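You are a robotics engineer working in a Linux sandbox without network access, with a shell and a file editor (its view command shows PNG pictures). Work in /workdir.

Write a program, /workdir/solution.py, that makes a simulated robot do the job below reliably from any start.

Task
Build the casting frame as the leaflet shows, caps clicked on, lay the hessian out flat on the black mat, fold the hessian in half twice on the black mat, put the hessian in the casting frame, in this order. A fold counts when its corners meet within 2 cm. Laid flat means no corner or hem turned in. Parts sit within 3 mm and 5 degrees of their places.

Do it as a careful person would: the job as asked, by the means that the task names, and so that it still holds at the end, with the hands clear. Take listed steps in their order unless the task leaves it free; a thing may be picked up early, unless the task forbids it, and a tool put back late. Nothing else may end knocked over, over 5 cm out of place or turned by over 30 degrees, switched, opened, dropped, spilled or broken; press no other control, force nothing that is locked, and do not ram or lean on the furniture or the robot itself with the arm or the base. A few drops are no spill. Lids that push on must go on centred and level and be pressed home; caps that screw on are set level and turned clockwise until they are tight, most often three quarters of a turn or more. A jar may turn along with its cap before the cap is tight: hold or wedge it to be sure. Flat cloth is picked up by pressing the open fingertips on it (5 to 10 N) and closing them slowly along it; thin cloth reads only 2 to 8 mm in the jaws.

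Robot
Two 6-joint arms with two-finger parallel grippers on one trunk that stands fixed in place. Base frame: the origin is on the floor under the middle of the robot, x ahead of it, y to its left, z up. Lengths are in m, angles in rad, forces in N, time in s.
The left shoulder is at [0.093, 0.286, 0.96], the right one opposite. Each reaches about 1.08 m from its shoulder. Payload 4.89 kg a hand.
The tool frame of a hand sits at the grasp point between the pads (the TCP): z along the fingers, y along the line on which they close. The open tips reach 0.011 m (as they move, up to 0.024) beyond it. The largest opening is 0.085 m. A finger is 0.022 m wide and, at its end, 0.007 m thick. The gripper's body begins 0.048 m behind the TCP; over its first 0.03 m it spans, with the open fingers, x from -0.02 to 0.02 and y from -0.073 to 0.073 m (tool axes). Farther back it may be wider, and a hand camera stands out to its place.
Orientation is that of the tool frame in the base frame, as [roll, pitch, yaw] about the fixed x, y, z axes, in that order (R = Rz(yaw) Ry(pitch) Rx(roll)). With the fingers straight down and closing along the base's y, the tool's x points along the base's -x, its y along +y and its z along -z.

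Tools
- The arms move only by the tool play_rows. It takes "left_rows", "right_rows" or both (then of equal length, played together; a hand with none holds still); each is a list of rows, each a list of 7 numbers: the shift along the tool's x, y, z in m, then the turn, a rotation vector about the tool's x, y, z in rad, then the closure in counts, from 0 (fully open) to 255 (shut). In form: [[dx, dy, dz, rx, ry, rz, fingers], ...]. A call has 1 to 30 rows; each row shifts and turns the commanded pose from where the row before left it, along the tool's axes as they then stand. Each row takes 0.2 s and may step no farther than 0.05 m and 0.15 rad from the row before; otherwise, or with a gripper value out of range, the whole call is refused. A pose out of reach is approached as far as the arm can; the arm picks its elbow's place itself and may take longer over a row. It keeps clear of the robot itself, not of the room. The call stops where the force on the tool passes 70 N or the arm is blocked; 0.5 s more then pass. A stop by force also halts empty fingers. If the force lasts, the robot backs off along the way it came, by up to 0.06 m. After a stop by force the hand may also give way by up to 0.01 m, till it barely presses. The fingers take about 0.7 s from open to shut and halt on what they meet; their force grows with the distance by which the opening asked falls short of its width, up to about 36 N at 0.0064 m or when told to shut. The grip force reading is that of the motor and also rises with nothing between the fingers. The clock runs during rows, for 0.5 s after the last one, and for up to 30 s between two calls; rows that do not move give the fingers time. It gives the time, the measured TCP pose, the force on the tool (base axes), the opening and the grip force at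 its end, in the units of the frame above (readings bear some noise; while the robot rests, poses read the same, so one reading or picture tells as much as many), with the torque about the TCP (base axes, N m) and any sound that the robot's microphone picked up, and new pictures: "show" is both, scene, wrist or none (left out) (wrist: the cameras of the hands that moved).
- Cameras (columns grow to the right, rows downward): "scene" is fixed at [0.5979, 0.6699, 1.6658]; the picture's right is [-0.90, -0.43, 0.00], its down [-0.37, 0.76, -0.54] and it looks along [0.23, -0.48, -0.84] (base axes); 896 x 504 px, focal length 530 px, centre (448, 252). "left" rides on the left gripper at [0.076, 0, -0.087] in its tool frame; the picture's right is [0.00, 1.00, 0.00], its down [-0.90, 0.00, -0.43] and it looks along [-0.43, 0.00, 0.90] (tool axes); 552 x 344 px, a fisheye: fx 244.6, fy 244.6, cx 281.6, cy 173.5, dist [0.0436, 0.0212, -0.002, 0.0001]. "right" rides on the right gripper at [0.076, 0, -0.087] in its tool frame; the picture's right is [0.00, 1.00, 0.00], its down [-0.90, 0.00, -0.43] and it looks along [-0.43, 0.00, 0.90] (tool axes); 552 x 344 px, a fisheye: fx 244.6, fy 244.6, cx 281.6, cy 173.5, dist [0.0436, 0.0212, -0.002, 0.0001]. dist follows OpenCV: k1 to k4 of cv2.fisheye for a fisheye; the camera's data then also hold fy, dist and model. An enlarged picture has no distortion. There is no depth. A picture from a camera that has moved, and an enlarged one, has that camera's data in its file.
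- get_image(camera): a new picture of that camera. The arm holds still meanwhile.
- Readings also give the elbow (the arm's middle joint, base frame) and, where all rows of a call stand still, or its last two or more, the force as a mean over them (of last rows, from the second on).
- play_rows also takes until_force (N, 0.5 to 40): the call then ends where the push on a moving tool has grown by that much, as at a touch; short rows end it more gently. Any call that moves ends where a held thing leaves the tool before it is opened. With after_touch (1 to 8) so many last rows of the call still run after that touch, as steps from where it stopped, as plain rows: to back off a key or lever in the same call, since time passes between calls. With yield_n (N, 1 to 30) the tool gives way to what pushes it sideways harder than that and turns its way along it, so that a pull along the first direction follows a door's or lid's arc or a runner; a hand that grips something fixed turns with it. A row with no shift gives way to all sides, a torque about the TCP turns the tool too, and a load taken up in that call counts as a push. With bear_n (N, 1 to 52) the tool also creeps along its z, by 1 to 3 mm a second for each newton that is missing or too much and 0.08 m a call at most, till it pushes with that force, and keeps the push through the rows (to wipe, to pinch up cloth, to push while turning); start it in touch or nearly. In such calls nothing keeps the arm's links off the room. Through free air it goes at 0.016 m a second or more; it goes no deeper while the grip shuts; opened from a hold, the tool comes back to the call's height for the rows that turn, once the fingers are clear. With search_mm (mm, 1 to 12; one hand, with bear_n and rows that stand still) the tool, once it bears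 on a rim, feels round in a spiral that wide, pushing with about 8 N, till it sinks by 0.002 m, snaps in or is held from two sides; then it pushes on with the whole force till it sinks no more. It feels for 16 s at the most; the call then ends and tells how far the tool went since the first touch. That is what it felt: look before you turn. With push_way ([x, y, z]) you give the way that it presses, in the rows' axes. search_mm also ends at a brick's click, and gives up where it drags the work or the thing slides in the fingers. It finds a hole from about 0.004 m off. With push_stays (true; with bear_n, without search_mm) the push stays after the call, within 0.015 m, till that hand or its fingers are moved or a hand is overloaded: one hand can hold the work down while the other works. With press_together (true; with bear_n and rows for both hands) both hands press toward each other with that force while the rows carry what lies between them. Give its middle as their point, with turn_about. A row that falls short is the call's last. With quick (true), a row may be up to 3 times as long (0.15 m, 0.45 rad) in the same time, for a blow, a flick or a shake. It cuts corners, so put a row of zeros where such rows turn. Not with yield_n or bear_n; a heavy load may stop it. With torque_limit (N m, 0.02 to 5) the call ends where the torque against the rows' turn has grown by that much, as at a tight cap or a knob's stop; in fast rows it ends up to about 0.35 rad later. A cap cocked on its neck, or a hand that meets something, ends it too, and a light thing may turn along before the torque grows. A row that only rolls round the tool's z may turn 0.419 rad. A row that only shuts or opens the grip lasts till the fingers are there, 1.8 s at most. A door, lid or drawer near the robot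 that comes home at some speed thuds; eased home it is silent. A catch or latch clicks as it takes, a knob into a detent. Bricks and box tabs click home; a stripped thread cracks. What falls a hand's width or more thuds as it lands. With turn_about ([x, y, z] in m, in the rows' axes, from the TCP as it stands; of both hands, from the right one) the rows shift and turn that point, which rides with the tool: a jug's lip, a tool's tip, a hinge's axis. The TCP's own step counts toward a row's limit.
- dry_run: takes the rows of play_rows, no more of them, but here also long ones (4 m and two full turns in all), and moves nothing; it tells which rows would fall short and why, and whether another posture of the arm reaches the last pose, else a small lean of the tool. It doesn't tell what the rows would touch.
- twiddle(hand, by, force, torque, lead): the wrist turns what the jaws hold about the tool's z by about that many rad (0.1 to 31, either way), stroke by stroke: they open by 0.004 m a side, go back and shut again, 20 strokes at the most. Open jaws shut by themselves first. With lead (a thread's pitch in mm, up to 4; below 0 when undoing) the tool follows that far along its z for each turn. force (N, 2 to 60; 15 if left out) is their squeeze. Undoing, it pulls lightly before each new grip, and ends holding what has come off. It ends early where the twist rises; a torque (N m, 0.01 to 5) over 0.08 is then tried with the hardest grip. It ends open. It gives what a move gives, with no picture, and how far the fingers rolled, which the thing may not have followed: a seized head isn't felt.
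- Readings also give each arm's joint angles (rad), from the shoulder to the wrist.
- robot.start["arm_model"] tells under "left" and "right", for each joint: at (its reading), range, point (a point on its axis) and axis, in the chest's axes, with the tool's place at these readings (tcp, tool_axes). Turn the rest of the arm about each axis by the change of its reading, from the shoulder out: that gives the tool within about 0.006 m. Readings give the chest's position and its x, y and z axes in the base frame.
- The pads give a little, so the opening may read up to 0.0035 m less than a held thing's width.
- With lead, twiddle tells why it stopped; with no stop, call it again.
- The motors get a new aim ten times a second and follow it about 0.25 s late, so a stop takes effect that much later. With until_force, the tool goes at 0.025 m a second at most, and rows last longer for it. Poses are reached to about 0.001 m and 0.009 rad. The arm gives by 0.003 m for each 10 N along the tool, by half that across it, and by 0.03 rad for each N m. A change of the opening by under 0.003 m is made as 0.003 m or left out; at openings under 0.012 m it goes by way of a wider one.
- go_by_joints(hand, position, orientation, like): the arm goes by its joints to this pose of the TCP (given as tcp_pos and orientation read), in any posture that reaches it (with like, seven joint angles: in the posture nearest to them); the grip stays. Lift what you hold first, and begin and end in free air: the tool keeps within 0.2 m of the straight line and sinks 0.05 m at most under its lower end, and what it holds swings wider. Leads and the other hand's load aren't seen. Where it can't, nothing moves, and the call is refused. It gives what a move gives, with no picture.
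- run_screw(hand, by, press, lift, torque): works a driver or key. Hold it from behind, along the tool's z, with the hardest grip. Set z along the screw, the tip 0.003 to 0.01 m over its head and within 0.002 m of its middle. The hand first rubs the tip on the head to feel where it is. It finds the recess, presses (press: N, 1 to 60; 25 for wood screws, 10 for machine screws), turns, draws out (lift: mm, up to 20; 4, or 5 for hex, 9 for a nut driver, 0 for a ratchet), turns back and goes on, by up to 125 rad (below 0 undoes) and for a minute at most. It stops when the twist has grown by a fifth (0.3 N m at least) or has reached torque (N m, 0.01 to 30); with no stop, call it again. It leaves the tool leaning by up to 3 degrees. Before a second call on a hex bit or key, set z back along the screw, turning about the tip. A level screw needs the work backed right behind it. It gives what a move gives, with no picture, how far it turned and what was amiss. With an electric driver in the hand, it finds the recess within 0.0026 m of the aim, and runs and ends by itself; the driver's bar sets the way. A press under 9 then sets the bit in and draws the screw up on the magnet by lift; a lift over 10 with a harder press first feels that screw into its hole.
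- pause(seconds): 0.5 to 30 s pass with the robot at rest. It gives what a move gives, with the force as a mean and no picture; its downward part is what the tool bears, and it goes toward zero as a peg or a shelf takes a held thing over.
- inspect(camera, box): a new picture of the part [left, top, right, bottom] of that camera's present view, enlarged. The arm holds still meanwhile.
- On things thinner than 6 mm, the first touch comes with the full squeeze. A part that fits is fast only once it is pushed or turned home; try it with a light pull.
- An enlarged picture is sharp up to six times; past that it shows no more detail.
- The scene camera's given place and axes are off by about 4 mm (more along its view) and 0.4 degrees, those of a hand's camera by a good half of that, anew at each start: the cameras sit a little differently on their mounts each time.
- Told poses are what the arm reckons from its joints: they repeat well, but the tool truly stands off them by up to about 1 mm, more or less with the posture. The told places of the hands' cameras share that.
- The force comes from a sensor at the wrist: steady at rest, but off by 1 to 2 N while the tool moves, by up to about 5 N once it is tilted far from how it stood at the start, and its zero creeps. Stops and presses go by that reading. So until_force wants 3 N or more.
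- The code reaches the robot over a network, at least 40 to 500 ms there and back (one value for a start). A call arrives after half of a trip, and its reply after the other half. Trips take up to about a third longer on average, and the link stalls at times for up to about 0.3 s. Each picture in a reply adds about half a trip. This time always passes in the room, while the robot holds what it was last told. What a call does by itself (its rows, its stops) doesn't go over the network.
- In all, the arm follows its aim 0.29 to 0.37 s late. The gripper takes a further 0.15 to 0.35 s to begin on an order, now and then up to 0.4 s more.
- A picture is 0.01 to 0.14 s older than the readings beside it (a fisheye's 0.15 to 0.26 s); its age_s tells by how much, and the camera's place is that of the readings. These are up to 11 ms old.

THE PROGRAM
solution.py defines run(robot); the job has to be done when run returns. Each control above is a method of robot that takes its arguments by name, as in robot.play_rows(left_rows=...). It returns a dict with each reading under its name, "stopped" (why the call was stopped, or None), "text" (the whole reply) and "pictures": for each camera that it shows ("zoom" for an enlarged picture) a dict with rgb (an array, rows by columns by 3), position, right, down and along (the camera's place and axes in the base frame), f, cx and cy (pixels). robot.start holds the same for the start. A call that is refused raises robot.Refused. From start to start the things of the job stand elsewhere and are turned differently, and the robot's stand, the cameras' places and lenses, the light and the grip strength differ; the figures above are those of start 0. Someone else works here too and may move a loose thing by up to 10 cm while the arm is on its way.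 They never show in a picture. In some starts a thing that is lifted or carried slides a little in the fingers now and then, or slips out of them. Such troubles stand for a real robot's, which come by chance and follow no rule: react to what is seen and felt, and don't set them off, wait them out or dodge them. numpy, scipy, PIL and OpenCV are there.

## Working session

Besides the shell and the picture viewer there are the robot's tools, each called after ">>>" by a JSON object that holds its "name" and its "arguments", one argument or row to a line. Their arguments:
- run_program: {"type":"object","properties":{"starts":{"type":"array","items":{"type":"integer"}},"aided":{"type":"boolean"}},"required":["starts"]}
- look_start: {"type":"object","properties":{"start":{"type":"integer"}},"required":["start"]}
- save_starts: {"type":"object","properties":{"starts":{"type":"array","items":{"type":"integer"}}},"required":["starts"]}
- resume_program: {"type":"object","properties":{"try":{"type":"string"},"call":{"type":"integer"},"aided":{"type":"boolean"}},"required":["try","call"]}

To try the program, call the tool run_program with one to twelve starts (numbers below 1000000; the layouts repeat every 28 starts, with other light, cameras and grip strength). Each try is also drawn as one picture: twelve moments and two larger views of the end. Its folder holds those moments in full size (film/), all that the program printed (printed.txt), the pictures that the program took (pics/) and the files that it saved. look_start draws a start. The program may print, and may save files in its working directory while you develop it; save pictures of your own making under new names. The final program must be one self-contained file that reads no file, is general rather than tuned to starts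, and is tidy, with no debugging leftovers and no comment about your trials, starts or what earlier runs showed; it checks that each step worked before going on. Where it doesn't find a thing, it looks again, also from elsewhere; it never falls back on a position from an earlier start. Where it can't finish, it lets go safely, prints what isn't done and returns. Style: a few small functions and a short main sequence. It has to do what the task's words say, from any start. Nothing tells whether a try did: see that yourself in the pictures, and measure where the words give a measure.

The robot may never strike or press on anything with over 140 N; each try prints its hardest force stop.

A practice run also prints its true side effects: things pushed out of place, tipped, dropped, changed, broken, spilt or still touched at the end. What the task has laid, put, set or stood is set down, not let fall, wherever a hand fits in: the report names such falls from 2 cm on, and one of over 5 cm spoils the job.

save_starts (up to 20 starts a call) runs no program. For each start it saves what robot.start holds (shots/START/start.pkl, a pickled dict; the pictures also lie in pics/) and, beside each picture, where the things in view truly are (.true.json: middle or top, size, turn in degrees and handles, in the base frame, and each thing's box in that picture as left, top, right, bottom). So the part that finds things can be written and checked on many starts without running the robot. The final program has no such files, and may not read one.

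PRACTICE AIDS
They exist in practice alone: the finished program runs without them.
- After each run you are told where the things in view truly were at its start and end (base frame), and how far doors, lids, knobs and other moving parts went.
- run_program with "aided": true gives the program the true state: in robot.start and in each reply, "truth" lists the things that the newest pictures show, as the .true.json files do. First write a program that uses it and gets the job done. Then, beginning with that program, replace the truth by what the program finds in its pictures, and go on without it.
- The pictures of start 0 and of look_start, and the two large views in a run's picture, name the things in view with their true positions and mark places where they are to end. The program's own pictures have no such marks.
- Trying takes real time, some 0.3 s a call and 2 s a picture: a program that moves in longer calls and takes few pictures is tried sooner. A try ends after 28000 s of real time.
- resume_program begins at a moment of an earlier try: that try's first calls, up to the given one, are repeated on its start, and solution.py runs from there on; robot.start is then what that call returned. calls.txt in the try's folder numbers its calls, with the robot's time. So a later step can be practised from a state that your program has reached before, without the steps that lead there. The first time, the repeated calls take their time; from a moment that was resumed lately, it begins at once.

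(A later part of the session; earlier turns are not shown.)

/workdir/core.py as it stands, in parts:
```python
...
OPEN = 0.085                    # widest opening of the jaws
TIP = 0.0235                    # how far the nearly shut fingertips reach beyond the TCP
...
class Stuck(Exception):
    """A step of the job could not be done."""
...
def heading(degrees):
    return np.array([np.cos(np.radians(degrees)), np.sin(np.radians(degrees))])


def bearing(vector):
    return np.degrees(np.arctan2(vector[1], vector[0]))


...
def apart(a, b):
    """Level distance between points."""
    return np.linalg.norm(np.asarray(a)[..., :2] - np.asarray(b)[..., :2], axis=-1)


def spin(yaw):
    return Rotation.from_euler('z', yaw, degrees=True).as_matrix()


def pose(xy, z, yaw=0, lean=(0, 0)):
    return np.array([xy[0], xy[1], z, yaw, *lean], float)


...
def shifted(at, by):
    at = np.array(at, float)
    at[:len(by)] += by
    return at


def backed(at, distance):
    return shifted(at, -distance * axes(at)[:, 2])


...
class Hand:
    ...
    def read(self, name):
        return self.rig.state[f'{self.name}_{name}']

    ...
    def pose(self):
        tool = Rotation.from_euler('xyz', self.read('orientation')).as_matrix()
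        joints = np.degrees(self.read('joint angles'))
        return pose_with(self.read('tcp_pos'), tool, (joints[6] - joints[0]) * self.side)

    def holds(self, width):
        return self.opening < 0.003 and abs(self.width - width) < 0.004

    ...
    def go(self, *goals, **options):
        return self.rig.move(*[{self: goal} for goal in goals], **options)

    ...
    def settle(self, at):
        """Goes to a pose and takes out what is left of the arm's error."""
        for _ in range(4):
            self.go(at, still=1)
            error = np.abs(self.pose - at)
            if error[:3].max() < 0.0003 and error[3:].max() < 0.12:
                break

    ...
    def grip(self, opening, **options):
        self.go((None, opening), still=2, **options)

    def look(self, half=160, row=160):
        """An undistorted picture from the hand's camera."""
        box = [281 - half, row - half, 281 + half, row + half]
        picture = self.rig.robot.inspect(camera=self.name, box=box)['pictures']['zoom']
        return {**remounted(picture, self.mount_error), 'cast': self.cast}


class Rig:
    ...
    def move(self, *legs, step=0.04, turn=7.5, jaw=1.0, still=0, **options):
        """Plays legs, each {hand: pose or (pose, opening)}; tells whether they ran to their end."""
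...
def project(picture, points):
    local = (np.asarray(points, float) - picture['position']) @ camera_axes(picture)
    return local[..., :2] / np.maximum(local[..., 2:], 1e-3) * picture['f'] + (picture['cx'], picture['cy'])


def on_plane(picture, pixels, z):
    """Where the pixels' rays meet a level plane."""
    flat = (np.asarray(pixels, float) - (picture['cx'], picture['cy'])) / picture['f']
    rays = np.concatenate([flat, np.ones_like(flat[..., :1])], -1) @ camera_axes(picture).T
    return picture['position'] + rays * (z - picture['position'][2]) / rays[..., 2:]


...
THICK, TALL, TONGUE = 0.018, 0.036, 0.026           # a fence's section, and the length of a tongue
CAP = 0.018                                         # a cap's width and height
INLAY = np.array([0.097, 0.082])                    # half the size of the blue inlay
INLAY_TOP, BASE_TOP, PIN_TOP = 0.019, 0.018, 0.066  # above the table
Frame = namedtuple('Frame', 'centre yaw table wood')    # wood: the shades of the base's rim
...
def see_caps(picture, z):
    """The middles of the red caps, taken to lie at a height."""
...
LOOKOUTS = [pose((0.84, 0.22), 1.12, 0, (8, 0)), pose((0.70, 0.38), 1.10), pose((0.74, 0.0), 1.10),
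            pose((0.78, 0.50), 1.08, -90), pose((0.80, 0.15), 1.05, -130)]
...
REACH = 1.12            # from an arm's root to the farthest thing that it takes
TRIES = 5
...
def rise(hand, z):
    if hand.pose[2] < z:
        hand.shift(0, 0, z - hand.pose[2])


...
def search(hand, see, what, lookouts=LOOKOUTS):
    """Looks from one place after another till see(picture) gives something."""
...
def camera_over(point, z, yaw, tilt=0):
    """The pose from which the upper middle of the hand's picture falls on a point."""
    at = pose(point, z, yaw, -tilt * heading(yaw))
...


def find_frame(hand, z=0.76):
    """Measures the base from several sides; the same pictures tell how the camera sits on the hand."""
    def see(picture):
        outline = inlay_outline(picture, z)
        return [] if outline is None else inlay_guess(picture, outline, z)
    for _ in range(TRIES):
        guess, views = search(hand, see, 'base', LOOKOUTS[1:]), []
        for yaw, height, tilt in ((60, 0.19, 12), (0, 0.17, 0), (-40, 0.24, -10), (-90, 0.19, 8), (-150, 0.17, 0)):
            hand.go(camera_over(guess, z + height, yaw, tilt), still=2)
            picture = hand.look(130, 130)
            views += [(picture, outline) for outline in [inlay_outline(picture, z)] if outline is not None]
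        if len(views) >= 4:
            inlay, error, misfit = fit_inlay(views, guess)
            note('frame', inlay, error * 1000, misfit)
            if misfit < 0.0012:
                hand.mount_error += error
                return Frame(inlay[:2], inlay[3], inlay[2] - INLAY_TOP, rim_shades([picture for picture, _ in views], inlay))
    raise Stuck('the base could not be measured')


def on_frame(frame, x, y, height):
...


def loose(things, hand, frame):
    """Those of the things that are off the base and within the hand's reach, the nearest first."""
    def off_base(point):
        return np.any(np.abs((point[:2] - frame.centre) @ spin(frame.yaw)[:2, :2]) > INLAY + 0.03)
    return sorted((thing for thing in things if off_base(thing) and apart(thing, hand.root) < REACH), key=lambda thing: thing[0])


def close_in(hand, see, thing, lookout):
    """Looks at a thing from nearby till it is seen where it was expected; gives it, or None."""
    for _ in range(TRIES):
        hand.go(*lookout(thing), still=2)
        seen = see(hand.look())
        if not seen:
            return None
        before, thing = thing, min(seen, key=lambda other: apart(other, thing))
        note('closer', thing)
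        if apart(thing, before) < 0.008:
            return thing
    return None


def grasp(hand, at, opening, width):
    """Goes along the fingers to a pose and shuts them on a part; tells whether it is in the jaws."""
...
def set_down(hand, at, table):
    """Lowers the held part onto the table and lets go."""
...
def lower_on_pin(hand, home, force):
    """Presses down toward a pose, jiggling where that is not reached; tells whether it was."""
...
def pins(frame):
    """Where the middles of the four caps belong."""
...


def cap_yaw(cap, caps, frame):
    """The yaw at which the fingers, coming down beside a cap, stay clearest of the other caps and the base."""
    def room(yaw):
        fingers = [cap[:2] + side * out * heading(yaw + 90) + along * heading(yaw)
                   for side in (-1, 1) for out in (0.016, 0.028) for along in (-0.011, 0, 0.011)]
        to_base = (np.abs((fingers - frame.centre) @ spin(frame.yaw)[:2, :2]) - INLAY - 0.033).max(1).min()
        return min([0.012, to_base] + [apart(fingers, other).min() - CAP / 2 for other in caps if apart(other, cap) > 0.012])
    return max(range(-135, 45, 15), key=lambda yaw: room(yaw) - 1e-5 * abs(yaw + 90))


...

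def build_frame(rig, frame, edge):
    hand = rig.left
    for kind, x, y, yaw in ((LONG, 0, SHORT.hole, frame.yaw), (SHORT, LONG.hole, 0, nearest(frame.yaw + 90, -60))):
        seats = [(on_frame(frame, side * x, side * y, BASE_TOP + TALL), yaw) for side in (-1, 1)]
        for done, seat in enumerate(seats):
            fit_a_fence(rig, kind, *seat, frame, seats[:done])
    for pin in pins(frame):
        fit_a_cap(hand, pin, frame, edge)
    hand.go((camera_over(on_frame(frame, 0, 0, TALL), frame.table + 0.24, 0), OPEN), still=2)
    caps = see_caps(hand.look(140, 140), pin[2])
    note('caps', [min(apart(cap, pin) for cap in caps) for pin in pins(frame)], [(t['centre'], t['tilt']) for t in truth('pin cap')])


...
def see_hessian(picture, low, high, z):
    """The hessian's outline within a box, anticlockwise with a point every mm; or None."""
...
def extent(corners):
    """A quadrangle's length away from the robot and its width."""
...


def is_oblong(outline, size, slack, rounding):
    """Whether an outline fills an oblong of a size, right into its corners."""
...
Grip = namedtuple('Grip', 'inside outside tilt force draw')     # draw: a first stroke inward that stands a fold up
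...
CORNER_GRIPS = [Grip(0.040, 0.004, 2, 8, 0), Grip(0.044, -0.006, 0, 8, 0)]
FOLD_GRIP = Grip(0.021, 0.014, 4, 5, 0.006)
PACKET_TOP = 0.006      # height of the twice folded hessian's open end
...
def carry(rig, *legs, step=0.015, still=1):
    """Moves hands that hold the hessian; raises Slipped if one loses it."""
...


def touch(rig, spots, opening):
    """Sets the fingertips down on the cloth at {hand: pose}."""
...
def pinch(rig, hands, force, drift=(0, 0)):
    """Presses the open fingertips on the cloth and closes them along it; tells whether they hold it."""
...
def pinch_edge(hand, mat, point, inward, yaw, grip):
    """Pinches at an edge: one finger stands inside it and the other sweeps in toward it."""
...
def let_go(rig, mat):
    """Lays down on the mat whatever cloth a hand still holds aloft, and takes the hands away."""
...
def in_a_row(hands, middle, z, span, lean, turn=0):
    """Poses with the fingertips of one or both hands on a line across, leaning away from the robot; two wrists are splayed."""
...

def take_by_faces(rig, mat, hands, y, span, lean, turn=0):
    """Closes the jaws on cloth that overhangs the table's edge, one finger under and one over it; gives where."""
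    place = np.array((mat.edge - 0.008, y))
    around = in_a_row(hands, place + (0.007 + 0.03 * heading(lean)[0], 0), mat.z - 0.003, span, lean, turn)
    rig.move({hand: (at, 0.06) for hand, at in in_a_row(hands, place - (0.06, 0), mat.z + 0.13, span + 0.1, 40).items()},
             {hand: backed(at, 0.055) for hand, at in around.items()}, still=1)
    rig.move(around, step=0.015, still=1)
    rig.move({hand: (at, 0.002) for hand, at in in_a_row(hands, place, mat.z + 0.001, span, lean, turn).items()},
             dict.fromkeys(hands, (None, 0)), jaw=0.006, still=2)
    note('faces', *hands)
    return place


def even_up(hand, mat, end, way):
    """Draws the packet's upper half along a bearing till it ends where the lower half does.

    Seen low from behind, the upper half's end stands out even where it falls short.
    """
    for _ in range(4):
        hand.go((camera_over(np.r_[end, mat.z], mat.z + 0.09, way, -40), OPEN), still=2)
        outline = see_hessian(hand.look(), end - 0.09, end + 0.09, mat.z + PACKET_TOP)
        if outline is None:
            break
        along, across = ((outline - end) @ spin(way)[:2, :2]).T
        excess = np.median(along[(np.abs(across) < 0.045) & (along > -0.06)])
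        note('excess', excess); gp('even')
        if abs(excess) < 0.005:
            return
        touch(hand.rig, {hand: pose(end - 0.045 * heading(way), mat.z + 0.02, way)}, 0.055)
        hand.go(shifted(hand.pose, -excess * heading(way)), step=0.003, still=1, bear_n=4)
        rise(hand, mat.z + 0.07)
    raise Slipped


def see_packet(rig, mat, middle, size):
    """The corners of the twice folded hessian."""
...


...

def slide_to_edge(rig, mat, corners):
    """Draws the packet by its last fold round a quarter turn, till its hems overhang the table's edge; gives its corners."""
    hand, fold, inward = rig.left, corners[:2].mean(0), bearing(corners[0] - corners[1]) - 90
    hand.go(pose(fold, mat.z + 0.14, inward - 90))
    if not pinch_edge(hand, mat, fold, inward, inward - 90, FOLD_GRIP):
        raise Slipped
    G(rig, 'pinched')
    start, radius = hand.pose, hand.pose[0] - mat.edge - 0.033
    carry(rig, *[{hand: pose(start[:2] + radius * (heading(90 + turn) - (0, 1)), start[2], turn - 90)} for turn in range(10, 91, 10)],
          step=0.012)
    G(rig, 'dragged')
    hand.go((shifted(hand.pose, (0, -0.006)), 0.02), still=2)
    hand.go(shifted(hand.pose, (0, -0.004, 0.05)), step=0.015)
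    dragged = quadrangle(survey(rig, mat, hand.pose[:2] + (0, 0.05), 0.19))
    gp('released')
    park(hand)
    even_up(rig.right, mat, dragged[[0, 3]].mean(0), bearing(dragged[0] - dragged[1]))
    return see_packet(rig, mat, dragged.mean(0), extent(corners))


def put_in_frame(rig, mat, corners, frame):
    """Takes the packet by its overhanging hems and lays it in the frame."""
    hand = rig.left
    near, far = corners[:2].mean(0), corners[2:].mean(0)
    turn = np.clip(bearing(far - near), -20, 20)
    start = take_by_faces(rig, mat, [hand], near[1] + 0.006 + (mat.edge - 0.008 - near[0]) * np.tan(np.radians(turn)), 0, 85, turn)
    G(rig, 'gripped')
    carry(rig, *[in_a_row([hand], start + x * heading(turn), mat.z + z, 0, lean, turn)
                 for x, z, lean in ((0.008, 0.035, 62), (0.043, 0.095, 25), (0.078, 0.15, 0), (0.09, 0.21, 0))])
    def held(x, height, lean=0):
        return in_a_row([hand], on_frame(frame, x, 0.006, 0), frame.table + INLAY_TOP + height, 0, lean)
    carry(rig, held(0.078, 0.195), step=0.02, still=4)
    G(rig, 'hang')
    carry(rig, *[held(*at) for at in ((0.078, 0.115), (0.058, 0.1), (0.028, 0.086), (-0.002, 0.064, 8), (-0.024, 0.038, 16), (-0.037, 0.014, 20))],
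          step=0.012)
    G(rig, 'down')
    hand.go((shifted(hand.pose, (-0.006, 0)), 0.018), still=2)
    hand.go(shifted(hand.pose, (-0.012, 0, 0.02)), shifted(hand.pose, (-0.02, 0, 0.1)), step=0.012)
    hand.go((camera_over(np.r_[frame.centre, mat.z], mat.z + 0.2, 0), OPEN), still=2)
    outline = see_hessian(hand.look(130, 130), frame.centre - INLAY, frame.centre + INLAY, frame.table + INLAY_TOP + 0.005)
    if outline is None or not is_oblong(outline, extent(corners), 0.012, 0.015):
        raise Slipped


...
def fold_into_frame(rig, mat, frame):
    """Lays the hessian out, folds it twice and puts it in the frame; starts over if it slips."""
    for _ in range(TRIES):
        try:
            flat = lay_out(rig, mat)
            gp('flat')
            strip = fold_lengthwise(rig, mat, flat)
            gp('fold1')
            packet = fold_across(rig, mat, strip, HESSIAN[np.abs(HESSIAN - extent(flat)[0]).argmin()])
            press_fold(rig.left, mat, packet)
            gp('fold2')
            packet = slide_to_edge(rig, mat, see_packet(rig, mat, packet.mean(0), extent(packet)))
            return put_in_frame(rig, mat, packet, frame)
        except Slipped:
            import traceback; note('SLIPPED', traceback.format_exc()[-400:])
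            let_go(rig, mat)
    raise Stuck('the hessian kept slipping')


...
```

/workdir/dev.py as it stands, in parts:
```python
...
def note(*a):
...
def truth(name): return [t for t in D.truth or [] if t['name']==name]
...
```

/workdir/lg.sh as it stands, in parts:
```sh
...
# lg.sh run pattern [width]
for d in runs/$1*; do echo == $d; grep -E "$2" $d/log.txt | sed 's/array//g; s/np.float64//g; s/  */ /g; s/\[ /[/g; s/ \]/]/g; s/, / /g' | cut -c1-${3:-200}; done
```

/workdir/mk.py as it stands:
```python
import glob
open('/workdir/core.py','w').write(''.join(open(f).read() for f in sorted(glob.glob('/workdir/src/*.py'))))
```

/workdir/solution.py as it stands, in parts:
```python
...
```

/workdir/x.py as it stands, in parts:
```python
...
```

View /workdir/v/a.jpg

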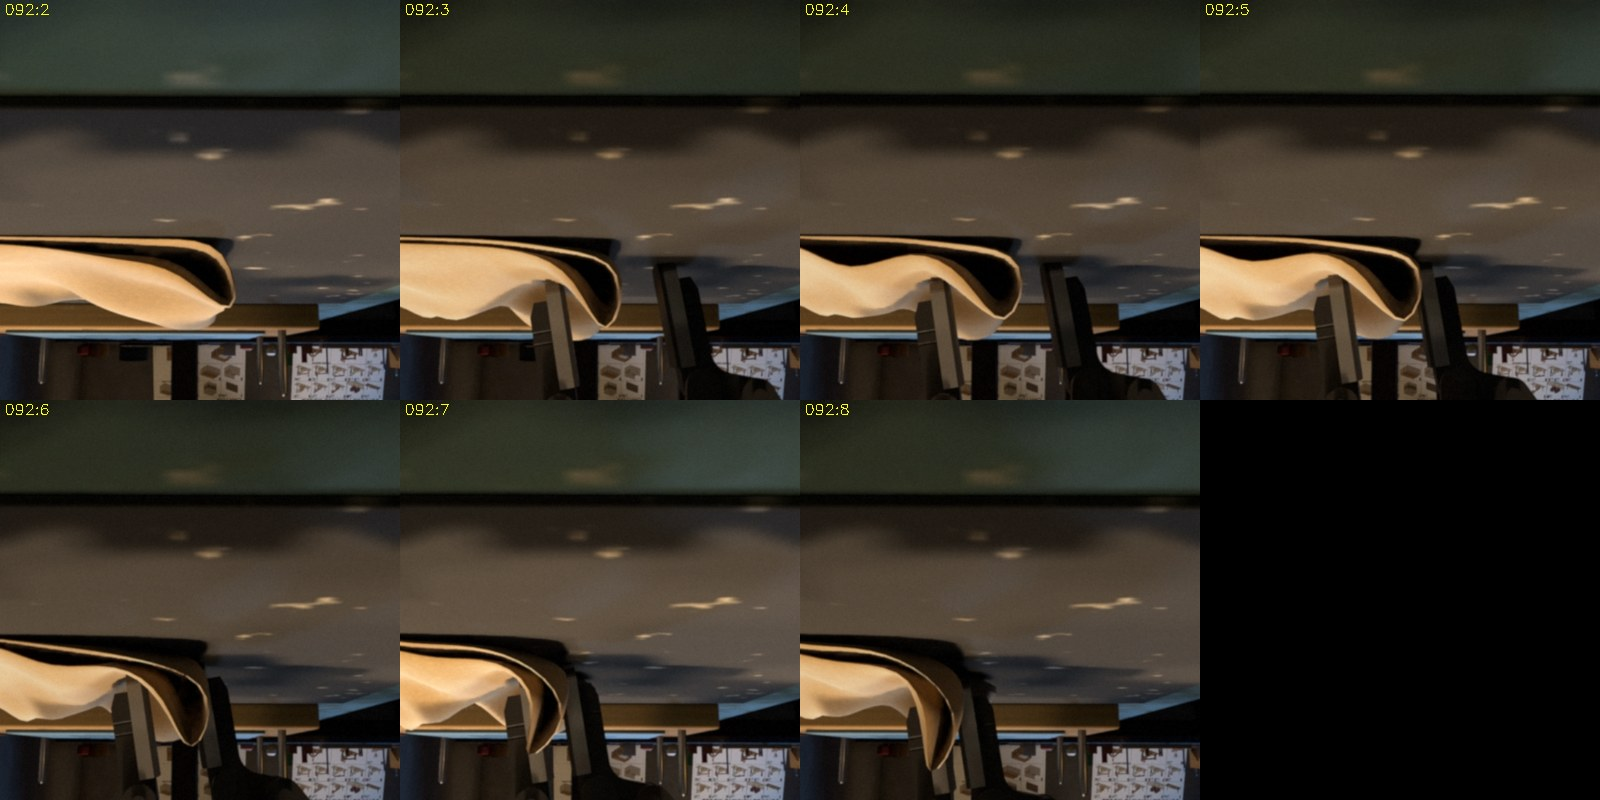

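```bash
cd /workdir; python3 - <<'EOF'
def sub(f,old,new):
    s=open(f).read(); assert s.count(old)==1,(f,old,s.count(old)); open(f,'w').write(s.replace(old,new))
def between(f,a,b,new):
    s=open(f).read(); i=s.index(a); j=s.index(b,i) if b else len(s); open(f,'w').write(s[:i]+new+s[j:])
e='src/e_cloth.py'
sub(e,"Grip(0.021, 0.014, 4, 5, 0.006)","Grip(0.021, 0.014, 10, 5, 0.006)")
between(e,"def take_by_faces","def even_up",'''def take_by_faces(rig, mat, hands, y, span, lean, turn=0):
    """Closes the jaws on cloth that overhangs the table's edge, one finger under and one over it; gives where."""
    for clearance in (0.008, 0.012):
        place = np.array((mat.edge - clearance - 0.014 * abs(heading(turn)[1]), y))
        around = in_a_row(hands, place + (0.007 + 0.03 * heading(lean)[0], 0), mat.z - 0.003, span, lean, turn)
        behind = {hand: backed(at, 0.055) for hand, at in around.items()}
        above = {hand: (at, 0.06) for hand, at in in_a_row(hands, place - (0.06, 0), mat.z + 0.13, span + 0.1, 40).items()}
        if rig.move(above, behind, still=1) and rig.move(around, step=0.015, still=1):
            rig.move({hand: (at, 0.002) for hand, at in in_a_row(hands, place, mat.z + 0.001, span, lean, turn).items()},
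                     dict.fromkeys(hands, (None, 0)), jaw=0.006, still=2)
            note('faces', *hands)
            if all(0.0008 < hand.width < 0.009 for hand in hands):
                return place
        rig.move(dict.fromkeys(hands, (None, 0.06)), still=2)
        rig.move(behind, above, step=0.02)
    raise Slipped


''')
between(e,"def slide_to_edge","    G(rig, 'pinched')",'''def take_fold(rig, mat, corners):
    """Pinches all four layers of the packet at the middle of its last fold."""
    hand = rig.left
    for _ in range(3):
        corners = see_packet(rig, mat, corners.mean(0), extent(corners))
        fold, inward = corners[:2].mean(0), bearing(corners[0] - corners[1]) - 90
        hand.go(pose(fold, mat.z + 0.14, inward - 90))
        if pinch_edge(hand, mat, fold, inward, inward - 90, FOLD_GRIP) and hand.width > 0.0035:
            return
        hand.grip(0.025)
    raise Slipped


def slide_to_edge(rig, mat, corners):
    """Draws the packet by its last fold round a quarter turn, till its hems overhang the table's edge; gives its corners."""
    hand = rig.left
    take_fold(rig, mat, corners)
''')
sub(e,"    start, radius = hand.pose, hand.pose[0] - mat.edge - 0.033\n    carry(rig, *[{hand: pose(start[:2] + radius * (heading(90 + turn) - (0, 1)), start[2], turn - 90)} for turn in range(10, 91, 10)],",
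"    start, radius = hand.pose, hand.pose[0] - mat.edge - 0.031\n    carry(rig, *[{hand: pose(start[:2] + radius * (heading(90 + turn) - (0, 1)), start[2], turn - 90)} for turn in range(10, 91, 10)],")
sub(e,"def put_in_frame(",'''def see_in_frame(hand, frame):
    """The outline of what hessian lies between the fences, or None."""
    floor = frame.table + INLAY_TOP
    hand.go((camera_over(np.r_[frame.centre, floor], floor + 0.185, 0), OPEN), still=2)
    return see_hessian(hand.look(130, 130), frame.centre - INLAY, frame.centre + INLAY, floor + 0.005)


def fetch_back(rig, mat, frame):
    """Brings the hessian back onto the mat if it lies in the frame."""
    hand = rig.left
    for _ in range(TRIES):
        outline = see_in_frame(hand, frame)
        if outline is None:
            return
        spot = np.clip(outline.mean(0), frame.centre - INLAY + 0.04, frame.centre + INLAY - 0.04)
        with suppress(Slipped):
            touch(rig, {hand: pose(spot, frame.table + INLAY_TOP + 0.005 + TIP, -90)}, 0.05)
            if pinch(rig, [hand], 8):
                carry(rig, {hand: shifted(hand.pose, (0, 0, 0.3))})
        let_go(rig, mat)


def put_in_frame(''')
between(e,"    hand.go((camera_over(np.r_[frame.centre, mat.z], mat.z + 0.2, 0)","    if outline is None or not is_oblong(outline, extent(corners), 0.012, 0.015)","    outline = see_in_frame(hand, frame)\n")
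m='src/f_main.py'
sub(m,"packet = slide_to_edge(rig, mat, see_packet(rig, mat, packet.mean(0), extent(packet)))\n            return put_in_frame(rig, mat, packet, frame)","return put_in_frame(rig, mat, slide_to_edge(rig, mat, packet), frame)")
sub(m,"    for _ in range(TRIES):\n        try:\n","    for attempt in range(TRIES):\n        try:\n            if attempt:\n                fetch_back(rig, mat, frame)\n")
c='src/c_frame.py'
between(c,"def cap_yaw","def build_frame",'''def inset(points, frame):
    """How far points lie within the inlay's edges; below zero outside it."""
    return (INLAY - np.abs((np.asarray(points)[..., :2] - frame.centre) @ spin(frame.yaw)[:2, :2])).min(-1)


def cap_grip(cap, caps, frame):
    """The pose at which the fingers, coming down beside a cap, stay clearest of the other caps and the frame."""
    def room(aside, yaw):
        fingers = [cap[:2] + side * out * heading(yaw + 90) + (aside + along) * heading(yaw)
                   for side in (-1, 1) for out in (0.016, 0.028) for along in (-0.011, 0, 0.011)]
        to_frame = inset(fingers, frame) if inset(cap, frame) > 0 else -0.033 - inset(fingers, frame)
        clear = min([0.008, *to_frame] + [apart(fingers, other).min() - CAP / 2 for other in caps if apart(other, cap) > 0.012])
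        return clear - 1e-5 * abs(yaw + 90) - 0.7 * abs(aside)
    aside, yaw = max(itertools.product((0, -0.004, 0.004), frame.yaw + np.arange(-135, 45, 15)), key=lambda grip: room(*grip))
    return pose(cap[:2] + aside * heading(yaw), cap[2] - CAP / 2 + 0.004 + TIP, yaw)


def take_cap(hand, frame, edge):
    """Takes a loose cap from the table or from between the fences; gives the way from its middle to the TCP, or None."""
    def see(picture):
        def seen_at(points, height):
            return on_plane(picture, project(picture, points), frame.table + height + CAP / 2)
        seen = [cap for cap in see_caps(picture, frame.table + CAP / 2)
                if apart(cap, seen_at(pins(frame), 0)).min() > 0.012 and cap[0] > edge]
        caps[:] = [cap for cap in (seen_at(cap, INLAY_TOP) for cap in seen) if inset(cap, frame) > 0] + loose(seen, hand, frame)
        return caps
    def over(cap):
        at = cap_grip(cap, caps, frame)
        return [shifted(at, (*0.05 * heading(at[3]), 0.0825))]
    caps = []
    cap = close_in(hand, see, search(hand, see, 'loose cap', LOOKOUTS[1:] + LOOKOUTS[:1])[0], over)
    if cap is not None:
        at = cap_grip(cap, caps, frame)
        if grasp(hand, at, CAP + 0.012, CAP):
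            return at[:3] - cap
    return None


def fit_a_cap(hand, pin, frame, edge):
    for _ in range(2 * TRIES):
        offset = take_cap(hand, frame, edge)
        if offset is None:
            continue
        spot = hand.pose
        rise(hand, frame.table + 0.11)
        home = np.r_[pin + offset, spot[3], 0, 0]
        hand.go(shifted(home, (0, 0, 0.03)), step=0.03)
        hand.settle(shifted(home, (0, 0, 0.018)))
        note('cap above', hand, [(t['centre'], t['tilt']) for t in truth('pin cap')])
        hand.rig.sounds.clear()
        if hand.holds(CAP) and lower_on_pin(hand, home, 18) and 'snap' in hand.rig.sounds:
            hand.grip(0.03, jaw=0.005)
            rise(hand, frame.table + 0.11)
            return
        note('CAP FAILED', hand, hand.rig.sounds)
        if hand.holds(CAP):
            set_down(hand, spot, frame.table)
    raise Stuck('a cap would not click on')


def bare_pins(hand, frame):
    """The pins on which no cap is seen."""
    hand.go((camera_over(on_frame(frame, 0, 0, TALL), frame.table + 0.24, 0), OPEN), still=2)
    caps = see_caps(hand.look(140, 140), pins(frame)[0][2])
    note('caps', [min([1] + [apart(cap, pin) for cap in caps]) for pin in pins(frame)], [(t['centre'], t['tilt']) for t in truth('pin cap')])
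    return [pin for pin in pins(frame) if all(apart(cap, pin) > 0.006 for cap in caps)]


''')
between(c,"    for pin in pins(frame):\n        fit_a_cap",None,'''    bare = pins(frame)
    for _ in range(TRIES):
        for pin in bare:
            fit_a_cap(hand, pin, frame, edge)
        bare = bare_pins(hand, frame)
        if not bare:
            return
    raise Stuck('a cap will not stay on')
''')
between(c,"def loose(","def close_in",'''def inset(points, frame):
    """How far points lie within the inlay's edges; below zero outside it."""
    return (INLAY - np.abs((np.asarray(points)[..., :2] - frame.centre) @ spin(frame.yaw)[:2, :2])).min(-1)


def loose(things, hand, frame):
    """Those of the things that are off the base and within the hand's reach, the nearest first."""
    return sorted((thing for thing in things if inset(thing, frame) < -0.03 and apart(thing, hand.root) < REACH), key=lambda thing: thing[0])


''')
s=open(c).read(); i=s.rindex("def inset("); j=s.index("def cap_grip"); open(c,'w').write(s[:i]+s[j:])
EOF
python3 mk.py; grep -h " caps " runs/08[0-3]*/log.txt | cut -c1-140 | sed 's/np.float64//g' | head -20 | cut -c1-120; python3 - <<'EOF'
import sys; sys.path.insert(0,'/workdir')
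from core import *
np.set_printoptions(precision=4,suppress=True)
F=Frame(np.array((0.77,0.305)),0.0,0.74,None)
for c in ((0.859,0.356,0.768),(0.77,0.3,0.768),(0.8,0.378,0.768),(0.755,0.452,0.749),(0.64,0.48,0.749)): print(c,cap_grip(np.array(c),[],F))
EOF
```

```text
[338 p35 449s] caps [(0.001975924937669818), (0.000979078065361567), (0.0016966437789693973), (0.000
[338 p35 465s] caps [(0.002290233517780654), (0.0006675541730614084), (0.0024854248424896514), (0.00
[334 p37 442s] caps [(0.0016169875914946801), (0.0009730809464433135), (0.0011827056593994448), (0.0
[350 p35 496s] caps [(0.0002560157298896127), (0.0009872480700750565), (0.0018483565601029415), (0.0
[418 p39 697s] caps [(0.0022689685350186064), (0.0012866439352965076), (0.0024316648260016213), (0.0
[327 p33 408s] caps [(0.0014777453168994899), (0.001571961779684252), (0.0017902059943832255), (0.00
[495 p70 722s] caps [(0.0020870813849063995), (0.0008908112651295013), (0.002154407372228775), (0.00
[479 p87 756s] caps [(0.0017469725376270575), (0.000865076735043312), (0.0018612929949034173), (0.00
[335 p35 501s] caps [(0.000537087887802581), (0.0009624784673261186), (0.002182113999393395), (0.001
[344 p30 567s] caps [(0.00232984053932293), (0.0012720699067800985), (0.0013846558129824579), (0.000
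[459 p66 813s] caps [(0.00021194230064818756), (0.0013271456206084588), (0.002173759281433034), (0.0
[324 p34 468s] caps [(0.0009276351212247437), (0.0014957227916669062), (0.001955300795651172), (0.00
[332 p31 516s] caps [(0.0009873325845966288), (0.001772093922255234), (0.002118617011396145), (0.001
[346 p31 608s] caps [(0.00027838683446988234), (0.0010266307338908623), (0.0019873616653683975), (0.
[647 p102 1030s] caps [(0.0023096474362377844), (0.0019681592383895886), (0.0019506493999708237), (0
(0.859, 0.356, 0.768) [0.855  0.356  0.7865 0.     0.     0.    ]
(0.77, 0.3, 0.768) [  0.77     0.3      0.7865 -90.       0.       0.    ]
(0.8, 0.378, 0.768) [  0.8      0.374    0.7865 -90.       0.       0.    ]
(0.755, 0.452, 0.749) [  0.755    0.452    0.7675 -90.       0.       0.    ]
(0.64, 0.48, 0.749) [  0.64     0.48     0.7675 -90.       0.       0.    ]
```

```bash
cd /workdir; cat > ed.py <<'EOF'
def sub(f,old,new):
    s=open(f).read(); assert s.count(old)==1,(f,old,s.count(old)); open(f,'w').write(s.replace(old,new))
def between(f,a,b,new):
    s=open(f).read(); i=s.index(a); j=s.index(b,i) if b else len(s); open(f,'w').write(s[:i]+new+s[j:])
A,B,C,D,E,M=('src/'+n+'.py' for n in('a_base','b_see','c_frame','d_see_cloth','e_cloth','f_main'))
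EOF
python3 - <<'EOF'
from ed import *
between(C,"def bare_pins","def build_frame",'''def bare_pins(hand, frame):
    """The pins on which no cap is seen, from whichever side."""
    bare = pins(frame)
    for yaw in (0, -90, 60):
        if bare:
            hand.go((camera_over(on_frame(frame, 0, 0, TALL), frame.table + 0.24, yaw), OPEN), still=2)
            caps = see_caps(hand.look(140, 140), bare[0][2])
            bare = [pin for pin in bare if all(apart(cap, pin) > 0.006 for cap in caps)]
            note('bare', len(bare))
    return bare


''')
EOF
python3 mk.py; cat > drv_once.py <<'EOF'
import sys; sys.path.insert(0,'/workdir')
import dev, core
whole=core.fold_into_frame
def once(*a):
    core.TRIES=1; whole(*a)
core.fold_into_frame=once
def run(robot):
    core.run(robot)
EOF
cp drv_once.py solution.py
```

```text
(no output)
```

>>> {"name": "run_program", "arguments": {
  "starts": [98,100,101,104,108,109,110,111],
  "aided": true
}}

```text
start 98: the program ran to its end; ended at 1112 s after 589 calls; force stops 0; side effects: none; picture: runs/093_start98/film.png
truly, at the start (base frame, m): long fence middle [0.951, 0.282, 0.759], turned -91.0 degrees; short fence middle [0.987, 0.015, 0.758], turned -85.0 degrees; long fence middle [0.991, 0.344, 0.758], turned -92.0 degrees; short fence middle [1.03, 0.02, 0.758], turned -90.0 degrees; pin cap middle [0.68, 0.445, 0.749], turned 0.0 degrees; pin cap middle [0.754, 0.458, 0.749], turned 27.0 degrees; pin cap middle [0.757, 0.508, 0.749], turned -36.0 degrees; pin cap middle [0.845, 0.449, 0.749], turned -5.0 degrees; hessian middle [0.782, -0.016, 0.759], its own corners [[0.764, 0.093, 0.743], [0.796, -0.004, 0.743], [0.867, -0.114, 0.743], [0.679, -0.031, 0.743]], 35% lying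 open; black mat top [0.785, -0.015, 0.742], turned -90.0 degrees; casting frame top [0.77, 0.305, 0.761], turned -90.0 degrees; red peg middle [0.79, -0.26, 0.748], turned -95.0 degrees
truly, at the end (base frame, m): long fence middle [0.771, 0.212, 0.776], turned 0.0 degrees; short fence middle [0.661, 0.305, 0.776], turned -90.0 degrees; long fence middle [0.771, 0.399, 0.776], turned 0.0 degrees; short fence middle [0.879, 0.305, 0.776], turned -90.0 degrees; pin cap middle [0.878, 0.212, 0.803], turned -1.0 degrees; pin cap middle [0.878, 0.398, 0.803], turned 26.0 degrees; pin cap middle [0.662, 0.212, 0.803], turned -53.0 degrees; pin cap middle [0.662, 0.398, 0.803], turned -6.0 degrees; hessian middle [0.763, 0.308, 0.765], its own corners [[0.7, 0.372, 0.764], [0.702, 0.369, 0.762], [0.704, 0.371, 0.773], [0.704, 0.374, 0.771]], 27% lying open; black mat top [0.785, -0.015, 0.742], turned -90.0 degrees; casting frame top [0.77, 0.305, 0.761], turned -90.0 degrees; red peg middle [0.79, -0.26, 0.748], turned -95.0 degrees; yellow peg middle [0.85, -0.26, 0.748], turned -86.0 degrees; grey t-shirt middle [0.894, -0.53, 0.742], its own corners (two of the hem, then the upper outer ends) [[0.634, -0.712, 0.742], [0.634, -0.348, 0.743], [1.021, -0.255, 0.743], [1.021, -0.805, 0.743]], the middle of its top edge [1.118, -0.53, 0.742], 100% lying open

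start 100: the program ran to its end; ended at 1166 s after 518 calls; force stops 0; side effects: none; picture: runs/093_start100/film.png
truly, at the start (base frame, m): long fence middle [0.928, 0.333, 0.758], turned -89.0 degrees; short fence middle [0.991, 0.029, 0.758], turned -89.0 degrees; long fence middle [1.004, 0.333, 0.758], turned -87.0 degrees; short fence middle [1.029, 0.067, 0.758], turned -91.0 degrees; pin cap middle [0.641, 0.483, 0.749], turned 8.0 degrees; pin cap middle [0.718, 0.5, 0.749], turned 37.0 degrees; pin cap middle [0.794, 0.508, 0.749], turned -12.0 degrees; pin cap middle [0.749, 0.458, 0.749], turned 3.0 degrees; hessian middle [0.782, -0.016, 0.759], its own corners [[0.764, 0.093, 0.743], [0.796, -0.004, 0.743], [0.867, -0.114, 0.743], [0.679, -0.031, 0.743]], 35% lying open; black mat top [0.785, -0.015, 0.742], turned -90.0 degrees; casting frame top [0.77, 0.305, 0.761], turned -90.0 degrees; red peg middle [0.79, -0.26, 0.748], turned -95.0 degrees; yellow peg middle [0.85, -0.26, 0.748], turned -86.0 degrees
truly, at the end (base frame, m): long fence middle [0.771, 0.212, 0.776], turned 0.0 degrees; short fence middle [0.661, 0.306, 0.776], turned -90.0 degrees; long fence middle [0.771, 0.398, 0.776], turned 0.0 degrees; short fence middle [0.879, 0.305, 0.776], turned -90.0 degrees; pin cap middle [0.878, 0.212, 0.803], turned 11.0 degrees; pin cap middle [0.878, 0.398, 0.803], turned 28.0 degrees; pin cap middle [0.662, 0.398, 0.803], turned -13.0 degrees; pin cap middle [0.662, 0.212, 0.803], turned 6.0 degrees; hessian middle [0.768, 0.306, 0.766], its own corners [[0.707, 0.373, 0.764], [0.708, 0.372, 0.762], [0.705, 0.35, 0.778], [0.714, 0.37, 0.771]], 28% lying open; black mat top [0.785, -0.015, 0.742], turned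 -90.0 degrees; casting frame top [0.77, 0.305, 0.761], turned -90.0 degrees; red peg middle [0.79, -0.26, 0.748], turned -95.0 degrees; yellow peg middle [0.85, -0.26, 0.748], turned -86.0 degrees; grey t-shirt middle [0.894, -0.53, 0.742], its own corners (two of the hem, then the upper outer ends) [[0.634, -0.712, 0.742], [0.634, -0.348, 0.743], [1.021, -0.255, 0.743], [1.021, -0.805, 0.743]], the middle of its top edge [1.118, -0.53, 0.742], 100% lying open

start 101: the program ran to its end; ended at 1035 s after 479 calls; force stops 0; side effects: none; picture: runs/093_start101/film.png
truly, at the start (base frame, m): long fence middle [0.949, 0.314, 0.758], turned -84.0 degrees; short fence middle [0.975, 0.011, 0.758], turned -89.0 degrees; long fence middle [1.011, 0.283, 0.758], turned -86.0 degrees; short fence middle [1.015, 0.007, 0.758], turned -91.0 degrees; pin cap middle [0.715, 0.455, 0.749], turned 14.0 degrees; pin cap middle [0.709, 0.494, 0.749], turned -10.0 degrees; pin cap middle [0.794, 0.461, 0.749], turned 19.0 degrees; pin cap middle [0.879, 0.46, 0.749], turned 15.0 degrees; hessian middle [0.782, -0.016, 0.759], its own corners [[0.764, 0.093, 0.743], [0.796, -0.004, 0.743], [0.867, -0.114, 0.743], [0.679, -0.031, 0.743]], 35% lying open; black mat top [0.785, -0.015, 0.742], turned -90.0 degrees; casting frame top [0.77, 0.305, 0.761], turned -90.0 degrees; red peg middle [0.79, -0.26, 0.748], turned -95.0 degrees
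truly, at the end (base frame, m): long fence middle [0.77, 0.212, 0.776], turned 0.0 degrees; short fence middle [0.661, 0.306, 0.776], turned -90.0 degrees; long fence middle [0.77, 0.399, 0.776], turned 0.0 degrees; short fence middle [0.879, 0.305, 0.776], turned -90.0 degrees; pin cap middle [0.878, 0.398, 0.803], turned 15.0 degrees; pin cap middle [0.878, 0.212, 0.803], turned -11.0 degrees; pin cap middle [0.662, 0.212, 0.803], turned 21.0 degrees; pin cap middle [0.662, 0.398, 0.803], turned 15.0 degrees; hessian middle [0.763, 0.307, 0.766], its own corners [[0.701, 0.371, 0.764], [0.701, 0.368, 0.762], [0.704, 0.37, 0.773], [0.703, 0.371, 0.769]], 26% lying open; black mat top [0.785, -0.015, 0.742], turned -90.0 degrees; casting frame top [0.77, 0.305, 0.761], turned -90.0 degrees; red peg middle [0.79, -0.26, 0.748], turned -95.0 degrees; yellow peg middle [0.85, -0.26, 0.748], turned -86.0 degrees; grey t-shirt middle [0.894, -0.53, 0.742], its own corners (two of the hem, then the upper outer ends) [[0.634, -0.712, 0.742], [0.634, -0.348, 0.743], [1.021, -0.255, 0.743], [1.021, -0.805, 0.743]], the middle of its top edge [1.118, -0.53, 0.742], 100% lying open

start 104: the program ran to its end; ended at 1033 s after 530 calls; force stops 0; side effects: none; picture: runs/093_start104/film.png
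truly, at the start (base frame, m): long fence middle [0.943, 0.307, 0.758], turned -85.0 degrees; short fence middle [0.982, 0.033, 0.758], turned -92.0 degrees; long fence middle [1.016, 0.297, 0.758], turned -94.0 degrees; short fence middle [1.03, 0.02, 0.758], turned -90.0 degrees; pin cap middle [0.726, 0.473, 0.749], turned -5.0 degrees; pin cap middle [0.664, 0.466, 0.749], turned -34.0 degrees; pin cap middle [0.803, 0.48, 0.749], turned -33.0 degrees; pin cap middle [0.958, 0.467, 0.749], turned -16.0 degrees; hessian middle [0.782, -0.016, 0.759], its own corners [[0.764, 0.093, 0.743], [0.796, -0.004, 0.743], [0.867, -0.114, 0.743], [0.679, -0.031, 0.743]], 35% lying open; black mat top [0.785, -0.015, 0.742], turned -90.0 degrees; casting frame top [0.77, 0.305, 0.761], turned -90.0 degrees; red peg middle [0.79, -0.26, 0.748], turned -95.0 degrees; yellow peg middle [0.85, -0.26, 0.748], turned -86.0 degrees
truly, at the end (base frame, m): long fence middle [0.771, 0.211, 0.776], turned 0.0 degrees; short fence middle [0.661, 0.304, 0.776], turned -90.0 degrees; long fence middle [0.771, 0.399, 0.776], turned 0.0 degrees; short fence middle [0.879, 0.304, 0.776], turned -90.0 degrees; pin cap middle [0.878, 0.398, 0.803], turned -7.0 degrees; pin cap middle [0.878, 0.212, 0.803], turned -32.0 degrees; pin cap middle [0.662, 0.212, 0.803], turned -32.0 degrees; pin cap middle [0.662, 0.398, 0.803], turned -16.0 degrees; hessian middle [0.772, 0.308, 0.766], its own corners [[0.709, 0.372, 0.763], [0.71, 0.374, 0.762], [0.72, 0.372, 0.777], [0.72, 0.37, 0.774]], 28% lying open; black mat top [0.785, -0.015, 0.742], turned -90.0 degrees; casting frame top [0.77, 0.305, 0.761], turned -90.0 degrees; red peg middle [0.79, -0.26, 0.748], turned -95.0 degrees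; yellow peg middle [0.85, -0.26, 0.748], turned -86.0 degrees; grey t-shirt middle [0.894, -0.53, 0.742], its own corners (two of the hem, then the upper outer ends) [[0.634, -0.712, 0.742], [0.634, -0.348, 0.743], [1.021, -0.255, 0.743], [1.021, -0.805, 0.743]], the middle of its top edge [1.118, -0.53, 0.742], 100% lying open
Not done: lay out and fold the hessian and put it in the frame (the hessian kept slipping).

start 108: the program ran to its end; ended at 898 s after 490 calls; force stops 0; side effects: none; picture: runs/093_start108/film.png
truly, at the start (base frame, m): long fence middle [0.955, 0.317, 0.758], turned -91.0 degrees; short fence middle [0.975, 0.02, 0.758], turned -88.0 degrees; long fence middle [1.025, 0.269, 0.758], turned -80.0 degrees; short fence middle [1.022, 0.012, 0.758], turned -91.0 degrees; pin cap middle [0.722, 0.496, 0.749], turned -29.0 degrees; pin cap middle [0.826, 0.505, 0.749], turned -25.0 degrees; pin cap middle [0.813, 0.452, 0.749], turned -10.0 degrees; pin cap middle [0.915, 0.48, 0.749], turned 24.0 degrees; hessian middle [0.782, -0.016, 0.759], its own corners [[0.764, 0.093, 0.743], [0.796, -0.004, 0.743], [0.867, -0.114, 0.743], [0.679, -0.031, 0.743]], 35% lying open; black mat top [0.785, -0.015, 0.742], turned -90.0 degrees; casting frame top [0.77, 0.305, 0.761], turned -90.0 degrees; red peg middle [0.79, -0.26, 0.748], turned -95.0 degrees; yellow peg middle [0.85, -0.26, 0.748], turned -86.0 degrees
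truly, at the end (base frame, m): long fence middle [0.771, 0.211, 0.776], turned 0.0 degrees; short fence middle [0.661, 0.305, 0.776], turned -90.0 degrees; long fence middle [0.77, 0.399, 0.776], turned 0.0 degrees; short fence middle [0.879, 0.305, 0.776], turned -90.0 degrees; pin cap middle [0.878, 0.212, 0.803], turned -25.0 degrees; pin cap middle [0.662, 0.398, 0.803], turned -25.0 degrees; pin cap middle [0.662, 0.212, 0.803], turned -12.0 degrees; pin cap middle [0.878, 0.398, 0.803], turned 24.0 degrees; hessian middle [0.759, 0.305, 0.765], its own corners [[0.701, 0.369, 0.764], [0.702, 0.366, 0.762], [0.705, 0.371, 0.773], [0.703, 0.374, 0.77]], 27% lying open; black mat top [0.785, -0.015, 0.742], turned -90.0 degrees; casting frame top [0.77, 0.305, 0.761], turned -90.0 degrees; red peg middle [0.79, -0.26, 0.748], turned -95.0 degrees; yellow peg middle [0.85, -0.26, 0.748], turned -86.0 degrees; grey t-shirt middle [0.894, -0.53, 0.742], its own corners (two of the hem, then the upper outer ends) [[0.634, -0.712, 0.742], [0.634, -0.348, 0.743], [1.021, -0.255, 0.743], [1.021, -0.805, 0.743]], the middle of its top edge [1.118, -0.53, 0.742], 100% lying open

start 109: the program ran to its end; ended at 813 s after 459 calls; force stops 0; side effects: none; picture: runs/093_start109/film.png
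truly, at the start (base frame, m): long fence middle [0.945, 0.285, 0.759], turned -90.0 degrees; short fence middle [0.98, 0.02, 0.758], turned -90.0 degrees; long fence middle [1.0, 0.31, 0.758], turned -94.0 degrees; short fence middle [1.04, 0.059, 0.758], turned -89.0 degrees; pin cap middle [0.699, 0.458, 0.749], turned 6.0 degrees; pin cap middle [0.787, 0.507, 0.749], turned 14.0 degrees; pin cap middle [0.894, 0.469, 0.749], turned -1.0 degrees; pin cap middle [0.739, 0.452, 0.749], turned 21.0 degrees; hessian middle [0.782, -0.016, 0.759], its own corners [[0.764, 0.093, 0.743], [0.796, -0.004, 0.743], [0.867, -0.114, 0.743], [0.679, -0.031, 0.743]], 35% lying open; black mat top [0.785, -0.015, 0.742], turned -90.0 degrees; casting frame top [0.77, 0.305, 0.761], turned -90.0 degrees; red peg middle [0.79, -0.26, 0.748], turned -95.0 degrees; yellow peg middle [0.85, -0.26, 0.748], turned -86.0 degrees
truly, at the end (base frame, m): long fence middle [0.771, 0.211, 0.776], turned 0.0 degrees; short fence middle [0.661, 0.304, 0.776], turned -90.0 degrees; long fence middle [0.77, 0.399, 0.776], turned 0.0 degrees; short fence middle [0.879, 0.304, 0.776], turned -90.0 degrees; pin cap middle [0.878, 0.212, 0.803], turned 7.0 degrees; pin cap middle [0.662, 0.212, 0.803], turned 17.0 degrees; pin cap middle [0.662, 0.398, 0.803], turned -1.0 degrees; pin cap middle [0.878, 0.398, 0.803], turned 22.0 degrees; hessian middle [0.615, -0.083, 0.74], its own corners [[0.579, -0.021, 0.711], [0.581, -0.022, 0.709], [0.56, -0.021, 0.721], [0.561, -0.017, 0.721]], 25% lying open; black mat top [0.785, -0.015, 0.742], turned -90.0 degrees; casting frame top [0.77, 0.305, 0.761], turned -90.0 degrees; red peg middle [0.79, -0.26, 0.748], turned -95.0 degrees; yellow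 peg middle [0.85, -0.26, 0.748], turned -86.0 degrees; grey t-shirt middle [0.894, -0.53, 0.742], its own corners (two of the hem, then the upper outer ends) [[0.634, -0.712, 0.742], [0.634, -0.348, 0.743], [1.021, -0.255, 0.743], [1.021, -0.805, 0.743]], the middle of its top edge [1.118, -0.53, 0.742], 100% lying open
Not done: lay out and fold the hessian and put it in the frame (the hessian kept slipping).

start 110: the program ran to its end; ended at 1096 s after 578 calls; force stops 0; side effects: none; picture: runs/093_start110/film.png
truly, at the start (base frame, m): long fence middle [0.948, 0.29, 0.758], turned -86.0 degrees; short fence middle [0.983, 0.006, 0.758], turned -88.0 degrees; long fence middle [1.002, 0.281, 0.758], turned -93.0 degrees; short fence middle [1.03, 0.029, 0.758], turned -91.0 degrees; pin cap middle [0.705, 0.476, 0.749], turned 30.0 degrees; pin cap middle [0.643, 0.479, 0.749], turned 7.0 degrees; pin cap middle [0.82, 0.478, 0.749], turned 6.0 degrees; pin cap middle [0.952, 0.444, 0.749], turned 4.0 degrees; hessian middle [0.782, -0.016, 0.759], its own corners [[0.764, 0.093, 0.743], [0.796, -0.004, 0.743], [0.867, -0.114, 0.743], [0.679, -0.031, 0.743]], 35% lying open; black mat top [0.785, -0.015, 0.742], turned -90.0 degrees; casting frame top [0.77, 0.305, 0.761], turned -90.0 degrees; red peg middle [0.79, -0.26, 0.748], turned -95.0 degrees; yellow peg middle [0.85, -0.26, 0.748], turned -86.0 degrees
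truly, at the end (base frame, m): long fence middle [0.77, 0.212, 0.776], turned 0.0 degrees; short fence middle [0.662, 0.304, 0.776], turned -90.0 degrees; long fence middle [0.77, 0.399, 0.776], turned 0.0 degrees; short fence middle [0.879, 0.305, 0.776], turned -90.0 degrees; pin cap middle [0.878, 0.212, 0.803], turned 30.0 degrees; pin cap middle [0.878, 0.398, 0.803], turned 8.0 degrees; pin cap middle [0.662, 0.212, 0.803], turned 9.0 degrees; pin cap middle [0.662, 0.398, 0.803], turned 8.0 degrees; hessian middle [0.76, 0.307, 0.765], its own corners [[0.701, 0.372, 0.764], [0.701, 0.37, 0.762], [0.704, 0.371, 0.774], [0.703, 0.374, 0.771]], 27% lying open; black mat top [0.785, -0.015, 0.742], turned -90.0 degrees; casting frame top [0.77, 0.305, 0.761], turned -90.0 degrees; red peg middle [0.79, -0.26, 0.748], turned -95.0 degrees; yellow peg middle [0.85, -0.26, 0.748], turned -86.0 degrees; grey t-shirt middle [0.894, -0.53, 0.742], its own corners (two of the hem, then the upper outer ends) [[0.634, -0.712, 0.742], [0.634, -0.348, 0.743], [1.021, -0.255, 0.743], [1.021, -0.805, 0.743]], the middle of its top edge [1.118, -0.53, 0.742], 100% lying open

start 111: the program ran to its end; ended at 870 s after 487 calls; force stops 0; side effects: none; picture: runs/093_start111/film.png
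truly, at the start (base frame, m): long fence middle [0.953, 0.309, 0.758], turned -93.0 degrees; short fence middle [0.982, 0.039, 0.758], turned -93.0 degrees; long fence middle [1.01, 0.301, 0.758], turned -93.0 degrees; short fence middle [1.024, 0.028, 0.758], turned -89.0 degrees; pin cap middle [0.632, 0.473, 0.749], turned -5.0 degrees; pin cap middle [0.899, 0.448, 0.749], turned -22.0 degrees; pin cap middle [0.717, 0.505, 0.749], turned 28.0 degrees; pin cap middle [0.851, 0.457, 0.749], turned -29.0 degrees; hessian middle [0.782, -0.016, 0.759], its own corners [[0.764, 0.093, 0.743], [0.796, -0.004, 0.743], [0.867, -0.114, 0.743], [0.679, -0.031, 0.743]], 35% lying open; black mat top [0.785, -0.015, 0.742], turned -90.0 degrees; casting frame top [0.77, 0.305, 0.761], turned -90.0 degrees; red peg middle [0.79, -0.26, 0.748], turned -95.0 degrees
truly, at the end (base frame, m): long fence middle [0.771, 0.211, 0.776], turned 0.0 degrees; short fence middle [0.661, 0.305, 0.776], turned -90.0 degrees; long fence middle [0.771, 0.399, 0.776], turned 0.0 degrees; short fence middle [0.879, 0.305, 0.776], turned -90.0 degrees; pin cap middle [0.878, 0.212, 0.803], turned -6.0 degrees; pin cap middle [0.662, 0.398, 0.803], turned -23.0 degrees; pin cap middle [0.878, 0.398, 0.803], turned 26.0 degrees; pin cap middle [0.662, 0.212, 0.803], turned -27.0 degrees; hessian middle [0.763, 0.305, 0.765], its own corners [[0.702, 0.367, 0.764], [0.702, 0.365, 0.762], [0.708, 0.373, 0.775], [0.708, 0.376, 0.769]], 26% lying open; black mat top [0.785, -0.015, 0.742], turned -90.0 degrees; casting frame top [0.77, 0.305, 0.761], turned -90.0 degrees; red peg middle [0.79, -0.26, 0.748], turned -95.0 degrees; yellow peg middle [0.85, -0.26, 0.748], turned -86.0 degrees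; grey t-shirt middle [0.894, -0.53, 0.742], its own corners (two of the hem, then the upper outer ends) [[0.634, -0.712, 0.742], [0.634, -0.348, 0.743], [1.021, -0.255, 0.743], [1.021, -0.805, 0.743]], the middle of its top edge [1.118, -0.53, 0.742], 100% lying open
```

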